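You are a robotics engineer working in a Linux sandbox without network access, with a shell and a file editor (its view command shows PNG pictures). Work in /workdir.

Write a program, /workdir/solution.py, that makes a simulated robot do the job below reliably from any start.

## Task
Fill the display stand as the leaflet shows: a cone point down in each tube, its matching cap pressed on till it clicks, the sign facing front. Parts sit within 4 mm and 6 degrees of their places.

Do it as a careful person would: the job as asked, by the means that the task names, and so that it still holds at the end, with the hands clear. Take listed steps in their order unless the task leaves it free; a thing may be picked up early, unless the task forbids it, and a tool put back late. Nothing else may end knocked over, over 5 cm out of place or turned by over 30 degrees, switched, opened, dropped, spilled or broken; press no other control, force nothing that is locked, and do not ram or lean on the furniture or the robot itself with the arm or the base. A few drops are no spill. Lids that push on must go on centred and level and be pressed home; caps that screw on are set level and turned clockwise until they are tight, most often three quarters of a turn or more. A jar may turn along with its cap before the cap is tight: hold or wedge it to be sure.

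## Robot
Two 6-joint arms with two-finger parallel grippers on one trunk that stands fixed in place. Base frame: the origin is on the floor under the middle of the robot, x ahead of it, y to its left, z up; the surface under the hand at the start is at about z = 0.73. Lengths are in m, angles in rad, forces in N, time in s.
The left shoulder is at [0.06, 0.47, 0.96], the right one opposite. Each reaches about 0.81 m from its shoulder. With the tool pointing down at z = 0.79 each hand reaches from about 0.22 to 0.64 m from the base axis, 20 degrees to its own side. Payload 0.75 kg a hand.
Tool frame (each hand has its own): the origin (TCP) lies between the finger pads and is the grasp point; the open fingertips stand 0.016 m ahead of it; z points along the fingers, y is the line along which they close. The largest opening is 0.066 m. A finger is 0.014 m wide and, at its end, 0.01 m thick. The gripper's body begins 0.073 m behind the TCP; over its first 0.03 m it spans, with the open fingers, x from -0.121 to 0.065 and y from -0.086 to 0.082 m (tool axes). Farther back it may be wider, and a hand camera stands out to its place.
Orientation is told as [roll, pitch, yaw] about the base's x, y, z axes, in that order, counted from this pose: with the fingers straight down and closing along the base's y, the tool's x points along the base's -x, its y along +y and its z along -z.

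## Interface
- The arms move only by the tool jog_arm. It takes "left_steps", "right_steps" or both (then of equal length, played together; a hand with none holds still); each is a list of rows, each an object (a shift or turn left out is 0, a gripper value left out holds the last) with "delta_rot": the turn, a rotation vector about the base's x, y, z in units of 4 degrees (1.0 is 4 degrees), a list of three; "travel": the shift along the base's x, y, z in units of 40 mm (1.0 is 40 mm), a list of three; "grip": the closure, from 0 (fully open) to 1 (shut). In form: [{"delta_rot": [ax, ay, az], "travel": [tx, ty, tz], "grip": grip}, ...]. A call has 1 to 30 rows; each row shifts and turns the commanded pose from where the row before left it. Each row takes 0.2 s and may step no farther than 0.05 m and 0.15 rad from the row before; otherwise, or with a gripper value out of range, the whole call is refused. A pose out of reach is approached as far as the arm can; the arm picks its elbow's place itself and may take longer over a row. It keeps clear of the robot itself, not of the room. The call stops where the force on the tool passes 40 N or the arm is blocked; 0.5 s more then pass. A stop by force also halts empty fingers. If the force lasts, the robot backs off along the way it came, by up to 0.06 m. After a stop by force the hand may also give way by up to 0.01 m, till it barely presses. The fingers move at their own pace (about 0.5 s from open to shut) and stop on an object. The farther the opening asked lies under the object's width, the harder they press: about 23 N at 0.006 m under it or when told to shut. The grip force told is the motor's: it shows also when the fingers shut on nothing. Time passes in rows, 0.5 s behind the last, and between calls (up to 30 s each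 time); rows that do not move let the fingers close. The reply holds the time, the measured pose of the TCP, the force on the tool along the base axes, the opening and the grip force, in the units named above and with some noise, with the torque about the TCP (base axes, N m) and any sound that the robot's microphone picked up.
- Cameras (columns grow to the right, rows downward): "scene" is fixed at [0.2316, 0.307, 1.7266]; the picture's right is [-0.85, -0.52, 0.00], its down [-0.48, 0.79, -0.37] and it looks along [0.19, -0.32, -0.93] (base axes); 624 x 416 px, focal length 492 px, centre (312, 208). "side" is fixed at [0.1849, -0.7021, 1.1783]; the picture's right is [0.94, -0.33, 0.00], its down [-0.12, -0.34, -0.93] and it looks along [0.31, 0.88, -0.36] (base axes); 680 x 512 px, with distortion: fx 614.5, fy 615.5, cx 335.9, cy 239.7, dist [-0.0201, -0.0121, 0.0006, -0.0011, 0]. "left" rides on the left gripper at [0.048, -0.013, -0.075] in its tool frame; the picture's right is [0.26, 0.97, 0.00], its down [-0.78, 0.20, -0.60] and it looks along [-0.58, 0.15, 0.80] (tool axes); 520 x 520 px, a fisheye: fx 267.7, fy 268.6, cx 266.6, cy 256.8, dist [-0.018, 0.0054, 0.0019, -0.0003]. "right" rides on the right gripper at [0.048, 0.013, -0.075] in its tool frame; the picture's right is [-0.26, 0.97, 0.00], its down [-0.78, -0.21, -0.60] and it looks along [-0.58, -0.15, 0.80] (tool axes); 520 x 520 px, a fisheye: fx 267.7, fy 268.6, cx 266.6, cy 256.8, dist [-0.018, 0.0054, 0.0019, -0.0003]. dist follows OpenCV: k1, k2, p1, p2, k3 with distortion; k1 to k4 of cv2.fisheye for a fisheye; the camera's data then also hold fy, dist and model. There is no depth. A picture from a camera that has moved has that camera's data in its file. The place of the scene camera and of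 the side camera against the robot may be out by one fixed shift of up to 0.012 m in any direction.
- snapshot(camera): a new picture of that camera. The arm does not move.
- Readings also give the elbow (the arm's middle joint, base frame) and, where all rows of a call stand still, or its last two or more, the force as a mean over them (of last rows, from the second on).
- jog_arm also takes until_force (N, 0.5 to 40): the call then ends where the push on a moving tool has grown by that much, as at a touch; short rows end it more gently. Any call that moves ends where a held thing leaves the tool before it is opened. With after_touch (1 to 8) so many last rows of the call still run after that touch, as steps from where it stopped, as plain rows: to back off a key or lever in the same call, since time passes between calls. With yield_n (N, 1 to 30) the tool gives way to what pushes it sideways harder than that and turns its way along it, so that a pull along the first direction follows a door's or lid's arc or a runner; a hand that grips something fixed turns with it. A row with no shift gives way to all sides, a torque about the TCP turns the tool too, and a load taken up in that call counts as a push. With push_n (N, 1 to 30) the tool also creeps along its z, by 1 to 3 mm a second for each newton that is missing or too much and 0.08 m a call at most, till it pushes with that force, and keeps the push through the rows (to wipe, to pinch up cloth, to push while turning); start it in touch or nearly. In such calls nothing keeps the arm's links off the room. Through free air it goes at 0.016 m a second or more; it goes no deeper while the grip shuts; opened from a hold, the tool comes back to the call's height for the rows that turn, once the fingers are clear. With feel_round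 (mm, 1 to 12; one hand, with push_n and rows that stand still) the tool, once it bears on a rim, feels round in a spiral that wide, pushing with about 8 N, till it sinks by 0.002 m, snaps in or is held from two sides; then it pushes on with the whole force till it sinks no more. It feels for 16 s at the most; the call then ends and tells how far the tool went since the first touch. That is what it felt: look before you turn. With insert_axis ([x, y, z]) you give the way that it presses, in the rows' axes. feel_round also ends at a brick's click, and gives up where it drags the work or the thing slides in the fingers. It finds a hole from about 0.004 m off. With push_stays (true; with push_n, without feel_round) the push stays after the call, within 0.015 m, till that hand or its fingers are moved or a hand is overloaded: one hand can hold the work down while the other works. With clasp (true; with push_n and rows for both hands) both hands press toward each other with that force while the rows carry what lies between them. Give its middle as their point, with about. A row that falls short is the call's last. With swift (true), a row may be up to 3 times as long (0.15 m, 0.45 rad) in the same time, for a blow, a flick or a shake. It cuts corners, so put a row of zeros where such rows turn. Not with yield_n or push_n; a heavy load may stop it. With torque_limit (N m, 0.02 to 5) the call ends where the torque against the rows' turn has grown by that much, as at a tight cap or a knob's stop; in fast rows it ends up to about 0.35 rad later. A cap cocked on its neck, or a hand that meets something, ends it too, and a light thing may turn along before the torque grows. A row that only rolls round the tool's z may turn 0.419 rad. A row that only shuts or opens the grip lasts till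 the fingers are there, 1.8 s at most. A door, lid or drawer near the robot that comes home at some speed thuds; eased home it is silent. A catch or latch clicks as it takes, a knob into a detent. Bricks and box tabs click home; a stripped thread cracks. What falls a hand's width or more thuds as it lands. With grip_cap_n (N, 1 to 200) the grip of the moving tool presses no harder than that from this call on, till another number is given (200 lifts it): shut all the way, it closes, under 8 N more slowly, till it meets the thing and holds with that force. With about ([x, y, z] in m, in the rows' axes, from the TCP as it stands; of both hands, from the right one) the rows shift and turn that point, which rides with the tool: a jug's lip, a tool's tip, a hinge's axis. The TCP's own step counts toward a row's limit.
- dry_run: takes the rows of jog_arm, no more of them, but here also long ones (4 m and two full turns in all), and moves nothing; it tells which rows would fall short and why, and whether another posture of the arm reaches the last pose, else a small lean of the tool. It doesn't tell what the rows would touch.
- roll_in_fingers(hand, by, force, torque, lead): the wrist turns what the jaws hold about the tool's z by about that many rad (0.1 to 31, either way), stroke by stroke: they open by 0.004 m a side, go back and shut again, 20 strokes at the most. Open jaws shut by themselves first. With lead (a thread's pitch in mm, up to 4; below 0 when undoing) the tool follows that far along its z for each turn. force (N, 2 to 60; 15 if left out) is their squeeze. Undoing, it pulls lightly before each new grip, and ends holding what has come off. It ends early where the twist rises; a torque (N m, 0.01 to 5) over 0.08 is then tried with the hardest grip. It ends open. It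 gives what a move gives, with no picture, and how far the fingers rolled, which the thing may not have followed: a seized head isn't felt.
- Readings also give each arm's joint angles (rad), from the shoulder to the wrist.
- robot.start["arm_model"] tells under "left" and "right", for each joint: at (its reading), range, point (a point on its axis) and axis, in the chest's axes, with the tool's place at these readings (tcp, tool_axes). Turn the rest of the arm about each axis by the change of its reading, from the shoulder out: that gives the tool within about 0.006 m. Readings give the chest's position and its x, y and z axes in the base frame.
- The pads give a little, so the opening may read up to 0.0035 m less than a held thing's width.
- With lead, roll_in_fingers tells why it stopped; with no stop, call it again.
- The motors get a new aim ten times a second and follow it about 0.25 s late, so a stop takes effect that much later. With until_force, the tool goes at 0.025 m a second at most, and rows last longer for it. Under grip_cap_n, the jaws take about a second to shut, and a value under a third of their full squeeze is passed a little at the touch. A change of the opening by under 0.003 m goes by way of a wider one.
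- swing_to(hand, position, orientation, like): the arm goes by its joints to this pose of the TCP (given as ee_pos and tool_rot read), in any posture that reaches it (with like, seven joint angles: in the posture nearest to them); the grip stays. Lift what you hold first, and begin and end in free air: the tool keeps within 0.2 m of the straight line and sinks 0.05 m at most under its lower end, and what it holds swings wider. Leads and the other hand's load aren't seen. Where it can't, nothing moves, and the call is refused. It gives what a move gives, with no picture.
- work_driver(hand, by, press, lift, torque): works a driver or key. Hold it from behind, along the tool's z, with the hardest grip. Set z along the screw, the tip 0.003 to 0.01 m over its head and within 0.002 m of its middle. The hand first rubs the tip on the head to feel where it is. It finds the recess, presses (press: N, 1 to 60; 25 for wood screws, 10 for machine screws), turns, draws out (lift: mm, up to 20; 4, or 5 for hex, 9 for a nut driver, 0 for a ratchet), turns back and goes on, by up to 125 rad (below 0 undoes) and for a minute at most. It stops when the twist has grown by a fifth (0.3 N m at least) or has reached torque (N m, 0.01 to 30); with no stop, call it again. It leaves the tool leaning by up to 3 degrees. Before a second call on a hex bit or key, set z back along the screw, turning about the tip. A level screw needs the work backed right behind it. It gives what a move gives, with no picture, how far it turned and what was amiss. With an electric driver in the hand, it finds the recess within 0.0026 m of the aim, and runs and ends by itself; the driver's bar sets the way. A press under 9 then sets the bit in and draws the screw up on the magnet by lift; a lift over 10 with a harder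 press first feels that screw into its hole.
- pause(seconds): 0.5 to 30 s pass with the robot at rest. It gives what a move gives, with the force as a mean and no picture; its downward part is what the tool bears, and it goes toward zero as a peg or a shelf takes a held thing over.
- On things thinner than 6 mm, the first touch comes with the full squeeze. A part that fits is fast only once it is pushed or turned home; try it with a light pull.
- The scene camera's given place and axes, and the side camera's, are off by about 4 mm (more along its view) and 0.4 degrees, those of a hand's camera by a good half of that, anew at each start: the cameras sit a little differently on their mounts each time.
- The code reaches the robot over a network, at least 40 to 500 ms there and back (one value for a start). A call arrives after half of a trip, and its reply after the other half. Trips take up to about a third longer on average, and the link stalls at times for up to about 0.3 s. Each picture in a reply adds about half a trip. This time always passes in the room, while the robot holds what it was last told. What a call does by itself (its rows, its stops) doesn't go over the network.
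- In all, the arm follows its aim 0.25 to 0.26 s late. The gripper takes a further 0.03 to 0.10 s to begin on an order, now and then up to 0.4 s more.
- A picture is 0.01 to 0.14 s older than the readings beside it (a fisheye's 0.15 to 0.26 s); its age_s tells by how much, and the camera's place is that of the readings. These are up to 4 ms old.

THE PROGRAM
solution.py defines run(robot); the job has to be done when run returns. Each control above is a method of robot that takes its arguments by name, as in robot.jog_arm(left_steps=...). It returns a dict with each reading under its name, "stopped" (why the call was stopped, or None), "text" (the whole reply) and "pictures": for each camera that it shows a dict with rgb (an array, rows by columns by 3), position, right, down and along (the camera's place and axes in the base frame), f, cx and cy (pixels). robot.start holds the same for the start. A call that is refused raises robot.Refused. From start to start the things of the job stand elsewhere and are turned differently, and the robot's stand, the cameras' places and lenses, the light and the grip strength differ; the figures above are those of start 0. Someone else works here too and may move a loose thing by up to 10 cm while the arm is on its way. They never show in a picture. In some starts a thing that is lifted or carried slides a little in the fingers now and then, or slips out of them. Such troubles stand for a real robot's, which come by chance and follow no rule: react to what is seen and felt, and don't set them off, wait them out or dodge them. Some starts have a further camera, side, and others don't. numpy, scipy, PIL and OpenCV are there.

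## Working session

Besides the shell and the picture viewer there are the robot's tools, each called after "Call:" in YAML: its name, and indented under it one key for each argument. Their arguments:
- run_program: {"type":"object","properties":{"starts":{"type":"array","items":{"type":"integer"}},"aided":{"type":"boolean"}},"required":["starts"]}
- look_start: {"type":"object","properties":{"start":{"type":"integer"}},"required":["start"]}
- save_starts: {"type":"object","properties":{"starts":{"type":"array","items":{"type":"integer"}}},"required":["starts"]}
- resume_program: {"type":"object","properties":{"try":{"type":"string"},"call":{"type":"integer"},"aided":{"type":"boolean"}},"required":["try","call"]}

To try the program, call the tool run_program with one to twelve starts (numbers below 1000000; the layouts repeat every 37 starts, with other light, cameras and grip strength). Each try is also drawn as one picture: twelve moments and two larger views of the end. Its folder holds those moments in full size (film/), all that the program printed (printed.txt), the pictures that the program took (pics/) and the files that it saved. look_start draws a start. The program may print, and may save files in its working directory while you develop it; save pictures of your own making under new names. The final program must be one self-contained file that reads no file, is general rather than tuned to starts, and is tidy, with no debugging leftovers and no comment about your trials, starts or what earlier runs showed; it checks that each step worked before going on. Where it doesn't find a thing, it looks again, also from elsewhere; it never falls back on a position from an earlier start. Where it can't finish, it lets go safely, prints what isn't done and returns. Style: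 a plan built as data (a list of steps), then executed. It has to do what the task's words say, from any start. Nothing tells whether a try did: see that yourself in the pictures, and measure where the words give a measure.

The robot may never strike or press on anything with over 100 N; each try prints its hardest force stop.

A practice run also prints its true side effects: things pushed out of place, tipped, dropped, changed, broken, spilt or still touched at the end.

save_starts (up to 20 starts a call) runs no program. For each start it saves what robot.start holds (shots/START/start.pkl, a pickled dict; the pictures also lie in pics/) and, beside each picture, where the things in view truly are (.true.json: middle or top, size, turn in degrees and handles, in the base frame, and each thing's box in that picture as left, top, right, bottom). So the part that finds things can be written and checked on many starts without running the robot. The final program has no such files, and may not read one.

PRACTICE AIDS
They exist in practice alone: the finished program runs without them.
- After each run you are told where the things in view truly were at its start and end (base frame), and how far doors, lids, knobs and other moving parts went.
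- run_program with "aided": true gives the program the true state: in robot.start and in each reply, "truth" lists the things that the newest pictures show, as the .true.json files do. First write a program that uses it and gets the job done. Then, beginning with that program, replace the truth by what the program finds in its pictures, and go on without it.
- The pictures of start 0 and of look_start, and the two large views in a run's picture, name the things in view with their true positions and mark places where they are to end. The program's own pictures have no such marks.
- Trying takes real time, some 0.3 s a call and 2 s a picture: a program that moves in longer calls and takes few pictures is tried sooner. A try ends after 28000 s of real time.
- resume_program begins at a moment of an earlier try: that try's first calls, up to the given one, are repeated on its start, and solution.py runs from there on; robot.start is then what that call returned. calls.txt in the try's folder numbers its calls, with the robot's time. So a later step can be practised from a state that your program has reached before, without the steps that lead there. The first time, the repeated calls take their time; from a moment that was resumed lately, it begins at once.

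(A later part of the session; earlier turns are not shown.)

View /workdir/v/a.png

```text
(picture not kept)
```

```bash
cd /workdir && sed -n 1,620p solution.py
```

```text
"""Fill the display stand: tubes, cones, caps and sign, in the leaflet's order."""
import contextlib
import itertools
from dataclasses import dataclass
from functools import cached_property, lru_cache

import cv2
import numpy as np
from scipy import ndimage, optimize
from scipy.spatial import ConvexHull, cKDTree
from scipy.spatial.transform import Rotation


class Trouble(Exception):
    """A step did not go as planned."""


# ---------------------------------------------------------------- geometry

UP = np.array([0.0, 0.0, 1.0])
TOOL_DOWN = np.diag([-1.0, 1.0, -1.0])


def first(items):
    return items[0]


def unit(v):
    v = np.asarray(v, float)
    return v / np.maximum(np.linalg.norm(v, axis=-1, keepdims=True), 1e-12)


def wrap(a):
    return (a + np.pi) % (2 * np.pi) - np.pi


def rot(v):
    return cv2.Rodrigues(np.asarray(v, float))[0]


def rotvec(R):
    return Rotation.from_matrix(R).as_rotvec()


def pose(R=None, p=(0, 0, 0)):
    T = np.eye(4)
    if R is not None:
        T[:3, :3] = R
    T[:3, 3] = p
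    return T


def flat_pose(x, y, yaw, z):
    return pose(rot([0, 0, yaw]), [x, y, z])


def yaw_of(T):
    return np.arctan2(T[1, 0], T[0, 0])


def inv(T):
    return pose(T[:3, :3].T, -T[:3, :3].T @ T[:3, 3])


def apply(T, P):
    return np.asarray(P, float) @ T[:3, :3].T + T[:3, 3]


def shifted(T, d):
    return pose(T[:3, :3], T[:3, 3] + d)


def nudged(T, v):
    """T shifted by v[:3] and turned about its own origin by v[3:], in the outer axes."""
    return pose(rot(v[3:]) @ T[:3, :3], T[:3, 3] + v[:3])


def gap(A, B):
    """The shift and turn that take A to B."""
    return np.r_[B[:3, 3] - A[:3, 3], rotvec(B[:3, :3] @ A[:3, :3].T)]


def tool_axes(heading, tilt):
    """Fingers pointing along the heading, tilted up from straight down; the jaws close level."""
    return rot([0, 0, heading]) @ rot([0, -tilt, 0]) @ TOOL_DOWN


def nearest_rotation(M):
    U, _, Vt = np.linalg.svd(M)
    return U @ Vt


class Picture:
    """A picture with its lens; T is the camera's pose as the robot tells it."""

    def __init__(self, data):
        self.rgb = np.ascontiguousarray(data["rgb"])
        self.height, self.width = self.rgb.shape[:2]
        self.focal = np.array([data["f"], data.get("fy", data["f"])], float)
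        self.centre = np.array([data["cx"], data["cy"]], float) - 0.5
        self.fisheye = data.get("model") == "fisheye"
        self.dist = np.array(data.get("dist", np.zeros(5)), float)
        axes = np.column_stack([data["right"], data["down"], data["along"]])
        self.T = pose(nearest_rotation(axes), data["position"])

    def _fisheye_radius(self, angle):
        s, k = angle * angle, self.dist
        return angle * (1 + s * (k[0] + s * (k[1] + s * (k[2] + s * k[3]))))

    def _distort(self, xy):
        k1, k2, p1, p2, k3 = self.dist
        x, y = xy[..., 0], xy[..., 1]
        s = np.minimum(x * x + y * y, 1.5)
        g = 1 + s * (k1 + s * (k2 + s * k3))
        return np.stack([x * g + 2 * p1 * x * y + p2 * (s + 2 * x * x),
                         y * g + p1 * (s + 2 * y * y) + 2 * p2 * x * y], -1)

    def pixels(self, P):
        """Pixels of points given in the camera's axes."""
        if self.fisheye:
            r = np.maximum(np.hypot(P[..., 0], P[..., 1]), 1e-9)
            angle = np.minimum(np.arctan2(r, P[..., 2]), 1.6)
            xy = P[..., :2] * (self._fisheye_radius(angle) / r)[..., None]
        else:
            xy = self._distort(P[..., :2] / np.maximum(P[..., 2:], 1e-3))
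        return xy * self.focal + self.centre

    def rays(self, px):
        """Unit rays of pixels, in the camera's axes."""
        xy = (np.asarray(px, float) - self.centre) / self.focal
        if self.fisheye:
            r = np.maximum(np.linalg.norm(xy, axis=-1), 1e-9)
            angle = r.copy()
            for _ in range(5):
                angle = angle + r - self._fisheye_radius(angle)
            return np.concatenate([xy * (np.sin(angle) / r)[..., None], np.cos(angle)[..., None]], -1)
        plain = xy.copy()
        for _ in range(5):
            plain = plain + xy - self._distort(plain)
        return unit(np.concatenate([plain, np.ones_like(plain[..., :1])], -1))

    def project(self, camera, P):
        return self.pixels((np.asarray(P, float) - camera[:3, 3]) @ camera[:3, :3])

    def on_level(self, camera, px, z):
        """Where the rays of pixels meet the level z."""
        d = self.rays(px) @ camera[:3, :3].T
        reach = (z - camera[2, 3]) / np.minimum(d[..., 2], -1e-3)
        return camera[:3, 3] + d * reach[..., None]


# -------------------------------------------------------------- kinematics

SIDE = {"left": -1.0, "right": 1.0}
SHOULDER = {"left": np.array([0.06, 0.47, 0.96]), "right": np.array([0.06, -0.47, 0.96])}
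UPPER_ARM = np.array([0.06, 0.0, 0.3])
FOREARM = 0.3
HAND_LENGTH = 0.1997
FLANGE_TO_TOOL = np.array([[0.0, 0.0, 1.0], [0.0, 1.0, 0.0], [-1.0, 0.0, 0.0]])
JOINT_AXES = np.eye(3)[[2, 1, 1, 0, 1, 0]]
JOINT_LOW = np.array([-3.05, -1.81, -1.53, -3.05, -1.83, -3.05])
JOINT_HIGH = np.array([3.05, 1.22, 1.53, 3.05, 2.19, 3.05])
LINKS = np.array([[0, 0, 0], UPPER_ARM, [0, 0, 0], [FOREARM, 0, 0], [0, 0, 0], [HAND_LENGTH, 0, 0]])


def joints_from_reading(hand, angles):
    s = SIDE[hand]
    return np.array([s * angles[0], angles[1], angles[3] - np.pi / 2, s * angles[4], angles[5], s * angles[6]])


def chain(hand, q):
    """Each joint's axis and place, and the tool's pose."""
    R, p = np.eye(3), SHOULDER[hand]
    axes, places = [], []
    for axis, angle, link in zip(JOINT_AXES, q, LINKS):
        axes.append(R @ axis)
        places.append(p)
        R = R @ rot(axis * angle)
        p = p + R @ link
    return np.array(axes), np.array(places), pose(R @ FLANGE_TO_TOOL, p)


def forward(hand, q):
    return chain(hand, q)[2]


def jacobian(hand, q):
    axes, places, T = chain(hand, q)
    return np.vstack([np.cross(axes, T[:3, 3] - places).T, axes.T])


def inverse(hand, T, near=None):
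    """Joint angles, elbow up, for a tool pose; None where it is out of reach."""
    w = T[:3, 3] - HAND_LENGTH * T[:3, 2] - SHOULDER[hand]
    upper, far = np.linalg.norm(UPPER_ARM), np.linalg.norm(w)
    cosine = (far ** 2 - upper ** 2 - FOREARM ** 2) / (2 * upper * FOREARM)
    if abs(cosine) > 0.995:
        return None
    bend = np.arccos(cosine)
    rise = np.arctan2(w[2], np.hypot(w[0], w[1])) + np.arctan2(FOREARM * np.sin(bend), upper + FOREARM * cosine)
    crook = np.arctan2(UPPER_ARM[2], UPPER_ARM[0])
    q = [np.arctan2(w[1], w[0]), crook - rise, bend - crook]
    M = (rot([0, 0, q[0]]) @ rot([0, q[1] + q[2], 0])).T @ T[:3, :3] @ FLANGE_TO_TOOL.T
    wrist = np.array([np.arctan2(M[1, 0], -M[2, 0]), np.arccos(np.clip(M[0, 0], -1, 1)), np.arctan2(M[0, 1], M[0, 2])])
    flipped = np.array([wrap(wrist[0] + np.pi), -wrist[1], wrap(wrist[2] + np.pi)])
    if near is not None and np.abs(flipped - near[3:]).sum() < np.abs(wrist - near[3:]).sum():
        wrist = flipped
    return np.r_[q, wrist]


def weight_torques(hand, q):
    """The torque that the links' weight puts on each joint."""
    axes, places, T = chain(hand, q)
    lumps = [(1, 0.8, 0.27 * places[1] + 0.73 * places[2]),
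             (2, 0.74, 0.38 * places[2] + 0.62 * places[4]),
             (4, 0.12, apply(T, [0, 0, -0.15])),
             (5, 0.6, apply(T, [-0.024, 0, -0.09]))]
    torques = np.zeros(6)
    for last, mass, centre in lumps:
        moments = np.cross(centre - places[:last + 1], -9.81 * mass * UP)
        torques[:last + 1] += np.sum(moments * axes[:last + 1], axis=1)
    return torques


# ------------------------------------------------- fitting outlines to pictures
#
# An outline is an array of samples, each three vectors in a body's own axes: a point on an edge,
# the edge's direction and the way to its brighter side (zero where either side may be brighter).


def samples(points, along, bright=0.0):
    points = np.asarray(points, float)
    return np.stack([points, np.broadcast_to(along, points.shape), np.broadcast_to(bright, points.shape)], 1)


def line(a, b, bright=0.0, step=0.004):
    a, b = np.asarray(a, float), np.asarray(b, float)
    n = max(2, int(np.linalg.norm(b - a) / step))
    return samples(a + np.outer((np.arange(n) + 0.5) / n, b - a), unit(b - a), bright)


def ring(centre, radius, bright=0.0, n=20, start=0.0, sweep=2 * np.pi):
    """A level circle or arc; bright is +1 where the outside is the brighter, -1 where the inside is."""
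    a = start + sweep * (np.arange(n) + 0.5) / n
    out = np.column_stack([np.cos(a), np.sin(a), np.zeros(n)])
    return samples(centre + radius * out, np.cross(UP, out), bright * out)


def flanks(eye, foot, top, r_foot, r_top, bright=0.0, step=0.004):
    """The two contour lines of a round rod, as seen from the eye."""
    foot, top = np.asarray(foot, float), np.asarray(top, float)
    axis = unit(top - foot)
    across = (eye - foot) - axis * ((eye - foot) @ axis)
    radius_at_eye = r_foot + (r_top - r_foot) * ((eye - foot) @ axis) / np.linalg.norm(top - foot)
    cosine = radius_at_eye / max(np.linalg.norm(across), 1e-9)
    if abs(cosine) > 0.9:
        return np.zeros((0, 3, 3))
    outs = [cosine * unit(across) + s * np.sqrt(1 - cosine ** 2) * np.cross(axis, unit(across)) for s in (1, -1)]
    return np.concatenate([line(foot + r_foot * o, top + r_top * o, bright * o, step) for o in outs])


def box_edges(low, high, step=0.004, floor=True):
    """The top, upright and (with floor) bottom edges of a box."""
    corners = [(low[0], low[1]), (high[0], low[1]), (high[0], high[1]), (low[0], high[1])]
    parts = []
    for a, b in zip(corners, corners[1:] + corners[:1]):
        parts += [line((*a, high[2]), (*b, high[2]), step=step), line((*a, low[2]), (*a, high[2]), step=step)]
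        if floor:
            parts.append(line((*a, low[2]), (*b, low[2]), step=2 * step))
    return np.concatenate(parts)


def moved(T, outline):
    out = outline @ T[:3, :3].T
    out[:, 0] += T[:3, 3]
    return out


def behind_box(eye, P, low, high, slack=0.0004):
    """Which points the box hides from the eye."""
    d = P - eye
    d = np.where(np.abs(d) < 1e-9, 1e-9, d)
    a, b = (np.asarray(low) + slack - eye) / d, (np.asarray(high) - slack - eye) / d
    enter, leave = np.minimum(a, b).max(-1), np.maximum(a, b).min(-1)
    return (enter < leave) & (enter < 1) & (leave > 0)


def behind_rod(eye, P, foot, top, radius):
    """Which points a round rod with flat ends hides from the eye."""
    length = np.linalg.norm(top - foot)
    axis = (top - foot) / length
    d, e = P - eye, eye - foot
    dz, ez = d @ axis, e @ axis
    dz = np.where(np.abs(dz) < 1e-9, 1e-9, dz)
    dr, er = d - dz[..., None] * axis, e - ez * axis
    a = np.maximum(np.sum(dr * dr, -1), 1e-12)
    middle = -(dr @ er) / a
    square = middle ** 2 - (er @ er - radius ** 2) / a
    half = np.sqrt(np.maximum(square, 0))
    enter = np.maximum(middle - half, np.minimum(-ez / dz, (length - ez) / dz))
    leave = np.minimum(middle + half, np.maximum(-ez / dz, (length - ez) / dz))
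    return (square > 0) & (enter < leave) & (enter < 1) & (leave > 0)


def read_at(image, px):
    """The image's values at pixels, interpolated."""
    flat = np.asarray(px, np.float32).reshape(-1, 2)
    rows = -(-len(flat) // 1024)
    grid = np.zeros((max(rows, 1) * 1024, 2), np.float32)
    grid[:len(flat)] = flat
    values = cv2.remap(image, grid.reshape(-1, 1024, 2), None, cv2.INTER_LINEAR, borderMode=cv2.BORDER_REPLICATE)
    return values.reshape((-1,) + image.shape[2:])[:len(flat)].reshape(np.shape(px)[:-1] + image.shape[2:])


def in_frame(picture, px, margin=4):
    inside = np.all((px > margin) & (px < np.array([picture.width, picture.height]) - 1 - margin), -1)
    if picture.fisheye:
        inside &= np.linalg.norm(px - picture.centre, axis=-1) < 272 - margin
    return inside


def edge_profiles(picture, outline, reach, faint=0.04):
    """For an outline in the camera's axes: pixels, normals, offsets and how edge-like the picture is at each."""
    px = picture.pixels(outline[:, 0])
    along = unit(picture.pixels(outline[:, 0] + 1e-4 * outline[:, 1]) - px)
    normal = along[:, ::-1] * [1, -1]
    polarity = np.sign(np.sum((picture.pixels(outline[:, 0] + 1e-4 * outline[:, 2]) - px) * normal, 1))
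    offsets = np.arange(-reach - 2, reach + 2.01, 0.5)
    grid = (px[:, None, None] + offsets[None, :, None, None] * normal[:, None, None]
            + np.array([-1.3, 0, 1.3])[None, None, :, None] * along[:, None, None])
    values = read_at(picture.rgb.astype(np.float32), grid).mean(2)
    slope = 2 * ndimage.gaussian_filter1d(values, 1.3, axis=1, order=1, mode="nearest")
    steep = np.linalg.norm(slope, axis=2) / np.sqrt(3)
    steep *= (polarity[:, None] == 0) | (slope.sum(2) * polarity[:, None] > 0)
    level = ndimage.uniform_filter1d(values.mean(2), 9, axis=1) + 25
    contrast = steep / level / faint
    return px, normal, offsets, steep, contrast ** 2 / (1 + contrast ** 2)


def edge_candidates(offsets, steep, strength):
    """The subpixel offset of each profile's peaks, and their strengths (zero off the peaks)."""
    before, at, after = steep[:, :-2], steep[:, 1:-1], steep[:, 2:]
    peak = (at > before) & (at >= after)
    fine = np.clip(0.25 * (before - after) / np.minimum(before - 2 * at + after, -1e-9), -0.3, 0.3)
    weight = strength[:, 1:-1] * peak
    best = np.argsort(-weight, axis=1)[:, :5]
    return np.take_along_axis(offsets[1:-1] + fine, best, 1), np.take_along_axis(weight, best, 1)


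@dataclass
class Fit:
    x: np.ndarray
    cov: np.ndarray
    hits: np.ndarray
    outline: np.ndarray


def fit_outline(picture, select, x, prior_cov, reaches=(6, 2.5), faint=0.04, sample_noise=1.0):
    """Adjust x, whose prior is zero with this covariance, till an outline lies on the picture's edges.

    select(x) settles which samples are in view and returns a function from x to them, in the camera's axes.
    """
    prior = np.linalg.inv(prior_cov)
    x, info, hits = np.array(x, float), prior, np.zeros(0)
    for reach in reaches:
        place = select(x)
        outline = place(x)
        if len(outline) < 4:
            return Fit(0 * x, prior_cov, np.zeros(0, bool), outline)
        px, normal, *profiles = edge_profiles(picture, outline, reach, faint)
        found, strength = edge_candidates(*profiles)
        J = np.column_stack([np.sum((picture.pixels(place(x + 1e-5 * e)[:, 0]) - px) * normal, 1) / 1e-5
                             for e in np.eye(len(x))])
        step = np.zeros(len(x))
        for spread in np.geomspace(0.6 * reach, max(0.6, 0.15 * reach), 7):
            weight = strength * np.exp(-0.5 * ((found - (J @ step)[:, None]) / spread) ** 2)
            total = weight.sum(1)
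            aim = (weight * found).sum(1) / np.maximum(total, 1e-9)
            trust = total / (total + 0.25) / max(sample_noise, spread) ** 2
            info = prior + (J.T * trust) @ J
            step = np.linalg.solve(info, (J.T * trust) @ aim - prior @ x)
        hits = ((np.abs(found - (J @ step)[:, None]) < 1.0) * strength).max(1) > 0.3
        x = x + step
    return Fit(x, np.linalg.inv(info), hits, place(x))


# ------------------------------------------------------------------ shapes
#
# Each shape stands on the origin of its own axes, z up; faint is the contrast at which its edges begin to count.

TABLE = 0.73


def lattice(low, high, z, step):
    """Points that cover a level rectangle."""
    xs, ys = (np.linspace(a, b, int((b - a) / step) + 2) for a, b in zip(low[:2], high[:2]))
    return np.array([(x, y, z) for x in xs for y in ys])


class Block:
    """Boxes with an outline, patches of colour to know them by, and the seats that hold parts."""

    def __init__(self, boxes, edges, patches, seats=(), symmetry=2, faint=0.04):
        self.boxes, self.faint = np.array(boxes, float), faint
        self.edges, self.patches, self.symmetry = edges, patches, symmetry
        self.seats = np.array(seats, float)
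        self.height = self.boxes[:, 1, 2].max()
        self.skin = np.concatenate([edges[:, 0]] + [lattice(low, high, high[2], 0.012) for low, high in self.boxes])
        self.top_edges = edges[(np.abs(edges[:, 1, 2]) < 0.01) & (edges[:, 0, 2] > 0.01)]

    def outline(self, eye):
        return self.edges[~self.hides(eye, self.edges[:, 0], slack=0.0004, lift=0.002)]

    def hides(self, eye, P, slack=-0.001, lift=0.0):
        sunk = np.any([np.all((P > low + 1e-4) & (P < high - 1e-4), -1) for low, high in self.boxes], 0)
        P = P + lift * sunk[..., None] * UP
        return np.any([behind_box(eye, P, low, high, slack) for low, high in self.boxes], 0)

    def width(self, G):
        """The width between jaws that have the pose G."""
        return float(np.ptp(self.boxes[0], axis=0)[np.argmax(np.abs(G[:3, 1]))])


class Rod:
    """A round part, straight or tapered. A clear one has ends that look bright, and its floor shows through its wall."""

    symmetry = 1

    def __init__(self, height, r_foot, r_top, faint, clear=False):
        self.height, self.r_foot, self.r_top, self.faint, self.clear = height, r_foot, r_top, faint, clear
        self.skin = np.concatenate([ring(k * height * UP, r_foot + k * (r_top - r_foot), n=10)[:, 0]
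                                    for k in np.linspace(0, 1, int(height / 0.008) + 2)])

    def outline(self, eye):
        top, toward = self.height * UP, np.arctan2(eye[1], eye[0])
        parts = [flanks(eye, 0 * UP, top, self.r_foot, self.r_top, step=0.005)]
        for centre, radius, whole in ((top, self.r_top, eye[2] > self.height), (0 * UP, self.r_foot, eye[2] < 0)):
            if whole:
                parts.append(ring(centre, radius, n=24))
            elif np.hypot(eye[0], eye[1]) > 1.2 * radius:
                parts.append(ring(centre, radius, -1.0 * self.clear, n=10, start=toward - 1.3, sweep=2.6))
        if self.clear and 0 < eye[2] < 2.1 * np.hypot(eye[0], eye[1]):
            parts.append(ring(0.003 * UP, self.r_foot - 0.0011, -1.0, n=8, start=toward - 1.1, sweep=2.2))
        return np.concatenate(parts)

    def hides(self, eye, P):
        return behind_rod(eye, P, 0 * UP, self.height * UP, max(self.r_foot, self.r_top) + 0.001)

    def width(self, G):
        return 2 * float(np.interp(apply(G, PINCH)[2], (0, self.height), (self.r_foot, self.r_top)))


class Leaflet:
    """An A3 sheet that leans back on its easel, facing -y, with the origin under its plan of the stand."""

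    lean, symmetry, height, faint = 0.5, 1, 0.266, 0.04

    def __init__(self):
        corners = self.on_sheet([(-0.064, 0.0105), (0.064, 0.0105), (0.064, 0.117), (-0.064, 0.117)])
        rim = self.on_sheet([(-0.334, 0.297), (-0.334, 0), (0.086, 0), (0.086, 0.297)])
        middle = corners.mean(0)
        panel = [line(a, b, unit((a + b) / 2 - middle)) for a, b in zip(corners, np.roll(corners, 1, 0))]
        self.edges = np.concatenate(panel + [line(a, b, step=0.01) for a, b in zip(rim, rim[1:])])
        self.top_edges = np.concatenate([panel[0][::3], panel[1], panel[2][::3], panel[3]])
        self.dots = self.on_sheet([(u, v) for v in (0.052, 0.095) for u in (-0.039, 0, 0.039)])
        self.patches = [("dark", self.on_sheet([(u, v) for u in np.linspace(-0.056, 0.056, 7) for v in (0.032, 0.074)])),
                        ("paper", self.on_sheet([(u, v) for u in (-0.072, 0.074) for v in (0.032, 0.074)]))]
        self.skin = self.on_sheet(lattice((-0.334, 0), (0.086, 0.297), 0, 0.015)[:, :2])

    def on_sheet(self, uv):
        return np.asarray(uv) @ [[1, 0, 0], [0, np.sin(self.lean), np.cos(self.lean)]] + 0.005 * UP

    def outline(self, eye):
        return self.edges

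    def hides(self, eye, P):
        R = rot([-self.lean, 0, 0])
        return behind_box(eye @ R, P @ R, (-0.334, -0.003, 0), (0.086, 0.003, 0.302), -0.002)


def stand_shape():
    """Three tiers, lowest at the front (-y): a slot for the sign, then two rows of holes."""
    half = 0.075
    profile = [(-0.06, 0), (-0.06, 0.016), (-0.036, 0.016), (-0.036, 0.036),
               (0.012, 0.036), (0.012, 0.056), (0.06, 0.056), (0.06, 0)]
    holes = np.array([(x, y, z) for y, z in ((-0.012, 0.036), (0.036, 0.056)) for x in (-0.046, 0, 0.046)])
    edges = [line((-half, *profile[k]), (half, *profile[k])) for k in (1, 3, 5, 6)]
    edges += [line((x, *a), (x, *b)) for x in (-half, half) for a, b in zip(profile, profile[1:])]
    edges += [ring(hole - 0.0016 * UP, 0.0101, bright=1) for hole in holes]
    boxes = [((-half, y, 0), (half, 0.06, z)) for y, z in profile[1:6:2]]
    between = np.concatenate([holes + [x, 0, 0] for x in (-0.02, 0.02)] + [holes[:3] * [1.4, 0, 0] + [0, -0.048, 0.016]])
    return Block(boxes, np.concatenate(edges), [("green", between)], holes - 0.0278 * UP, symmetry=1)


def rack_shape(half, height, colour, seats, hole=0.0, faint=0.04):
    low, high = np.array([-half[0], -half[1], 0]), np.array([half[0], half[1], height])
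    rims = [ring(np.array([x, y, height]), hole, n=12) for x, y, _ in seats if hole]
    return Block([(low, high)], np.concatenate([box_edges(low, high)] + rims),
                 [(colour, lattice(low + 0.007, high - 0.007, height, 0.04))], seats, faint=faint)


def sign_shape():
    low, high = (-0.045, -0.0015, 0), (0.045, 0.0015, 0.042)
    corners = [line((x, low[1], z), (x, high[1], z), step=0.001) for x in (low[0], high[0]) for z in (low[2], high[2])]
    return Block([(low, high)], np.concatenate([box_edges(low, high, step=0.003)] + corners), [])


STAND = stand_shape()
TUBE_RACK = rack_shape((0.072, 0.048), 0.0305, "slate",
                       [(x, y, 0.006) for y in (-0.023, 0.023) for x in (-0.046, 0, 0.046)], hole=0.01, faint=0.025)
CONE_RACK = rack_shape((0.0417, 0.0712), 0.034, "brown",
                       [(x, y, 0.008) for y in (-0.045, 0, 0.045) for x in (-0.019, 0.019)])
SIGN_HOLDER = rack_shape((0.055, 0.025), 0.0148, "brown", [(0, 0, 0.006)])
SIGN = sign_shape()
LEAFLET = Leaflet()
TUBE = Rod(0.117, 0.0095, 0.0095, faint=0.015, clear=True)
CONE = Rod(0.109, 0.0033, 0.0067, faint=0.025)
CAP = Rod(0.015, 0.0118, 0.0118, faint=0.025)

# The hand, in the tool's axes. The fingers lie a little off the tool's axis, toward the camera.

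FINGER_X = 0.0038
FINGER_END = 0.016
PINCH = np.array([FINGER_X, 0.0, 0.008])
FULL_OPENING = 0.066
CAMERA_MOUNT = {"left": pose(rot([-0.544, -0.4185, 1.264]), [0.0477, -0.0127, -0.0755]),
                "right": pose(rot([-0.448, -0.5825, 1.759]), [0.0477, 0.0127, -0.0755])}
HAND_BALLS = np.array([(0, 0, -0.01, 0.025), (0, 0, -0.05, 0.045), (0, 0.04, -0.11, 0.06), (0, -0.04, -0.11, 0.06),
                       (0.05, 0, -0.09, 0.035), (-0.085, 0, -0.12, 0.05), (0, 0, -0.17, 0.045)])


def frustum(*sections):
    """The corners of rectangles (x0, x1, y0, y1, z)."""
    return np.array([(x, y, z) for x0, x1, y0, y1, z in sections for x in (x0, x1) for y in (y0, y1)])


def hand_hulls(opening):
    """Convex pieces of the hand, the fingers' first."""
    finger = [frustum((-0.0048, 0.0048, 0, 0.002, FINGER_END), (-0.0253, 0.017, 0.0056, 0.027, -0.04)),
              frustum((-0.028, 0.02, 0.005, 0.026, -0.04), (-0.028, 0.025, 0.006, 0.028, -0.05),
                      (-0.028, 0.024, 0.008, 0.032, -0.075))]
    hulls = [(piece + [FINGER_X, opening / 2, 0]) * [1, s, 1] for piece in finger for s in (1, -1)]
    boxes = [(-0.023, 0.026, -0.085, 0.085, -0.074, -0.107), (-0.042, 0.024, -0.02, 0.02, -0.08, -0.15),
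             (0.026, 0.065, -0.026, 0.026, -0.076, -0.1), (-0.035, 0.035, -0.035, 0.035, -0.145, -0.225)]
    back_camera = frustum((-0.121, -0.1, -0.024, 0.024, -0.088), (-0.121, -0.04, -0.024, 0.024, -0.1),
                          (-0.121, -0.04, -0.024, 0.024, -0.148))
    return hulls + [back_camera] + [frustum((*box[:4], box[4]), (*box[:4], box[5])) for box in boxes]


def finger_outline(eye, opening):
    """The edges of the fingertips that stand out against the table."""
    edges = []
    for s in (1, -1):
        def at(x, y, z):
            return FINGER_X + x, s * (opening / 2 + y), z
        out = np.array([0.0, s, 0.0])
        edges.append(line(at(0.0048, 0.0019, FINGER_END), at(0.0104, 0.0143, -0.012), out, 0.002))
        if s * eye[1] < opening / 2 - 0.003:
            edges.append(line(at(-0.0048, -0.0001, FINGER_END), at(-0.0253, 0.0056, -0.04), -out, 0.0025))
            edges.append(line(at(-0.004, -0.0001, FINGER_END), at(0.004, -0.0001, FINGER_END), -out, 0.0015))
    return np.concatenate(edges)


# ------------------------------------------------------ what is known of the room
#
# One Gaussian state holds the errors of both arms' readings and of every body's place.
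# Each outline that is fitted to a picture narrows it.


class Body:
    """A thing whose pose is told in its parent's axes (None: the room's). It has no place till it is put."""

    def __init__(self, world, name, shape, colour=None):
        self.world, self.name, self.shape, self.colour = world, name, shape, colour
        self.slot = world.allot(np.ones(6))
        self.parent = self.local = self.pivot = None
        self.home, self.last_seen, self.not_at = None, None, []
        world.things.append(self)

    def put(self, parent, local, doubt, pivot=(0, 0, 0)):
        """Give the body a place, in doubt by shifts along its own axes and turns about the pivot."""
        self.parent, self.local, self.pivot = parent, local, np.array(pivot, float)
        self.world.reset(self.slot, np.maximum(doubt, 1e-5))

    def lose(self):
        if self.known:
            self.last_seen = self.pose()
        self.parent = self.local = None

    def miss(self):
        """Give up a place that has proved wrong."""
        self.not_at.append((self.foot + self.top) / 2)
        self.lose()

    @property
    def known(self):
        return self.local is not None and (not isinstance(self.parent, Body) or self.parent.known)

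    def local_pose(self, x=None):
        if self.local is None:
            raise Trouble(f"the place of the {self.name} is not known")
        error = (self.world.x if x is None else x)[self.slot]
        R = rot(error[3:])
        return self.local @ pose(R, error[:3] + self.pivot - R @ self.pivot)

    def pose(self, x=None):
        return self.local_pose(x) if self.parent is None else self.parent.pose(x) @ self.local_pose(x)

    def slots(self):
        return self.slot if self.parent is None else np.r_[self.slot, self.parent.slots()]

    @property
    def foot(self):
        return self.pose()[:3, 3]

    @property
    def top(self):
        return apply(self.pose(), self.shape.height * UP)
```

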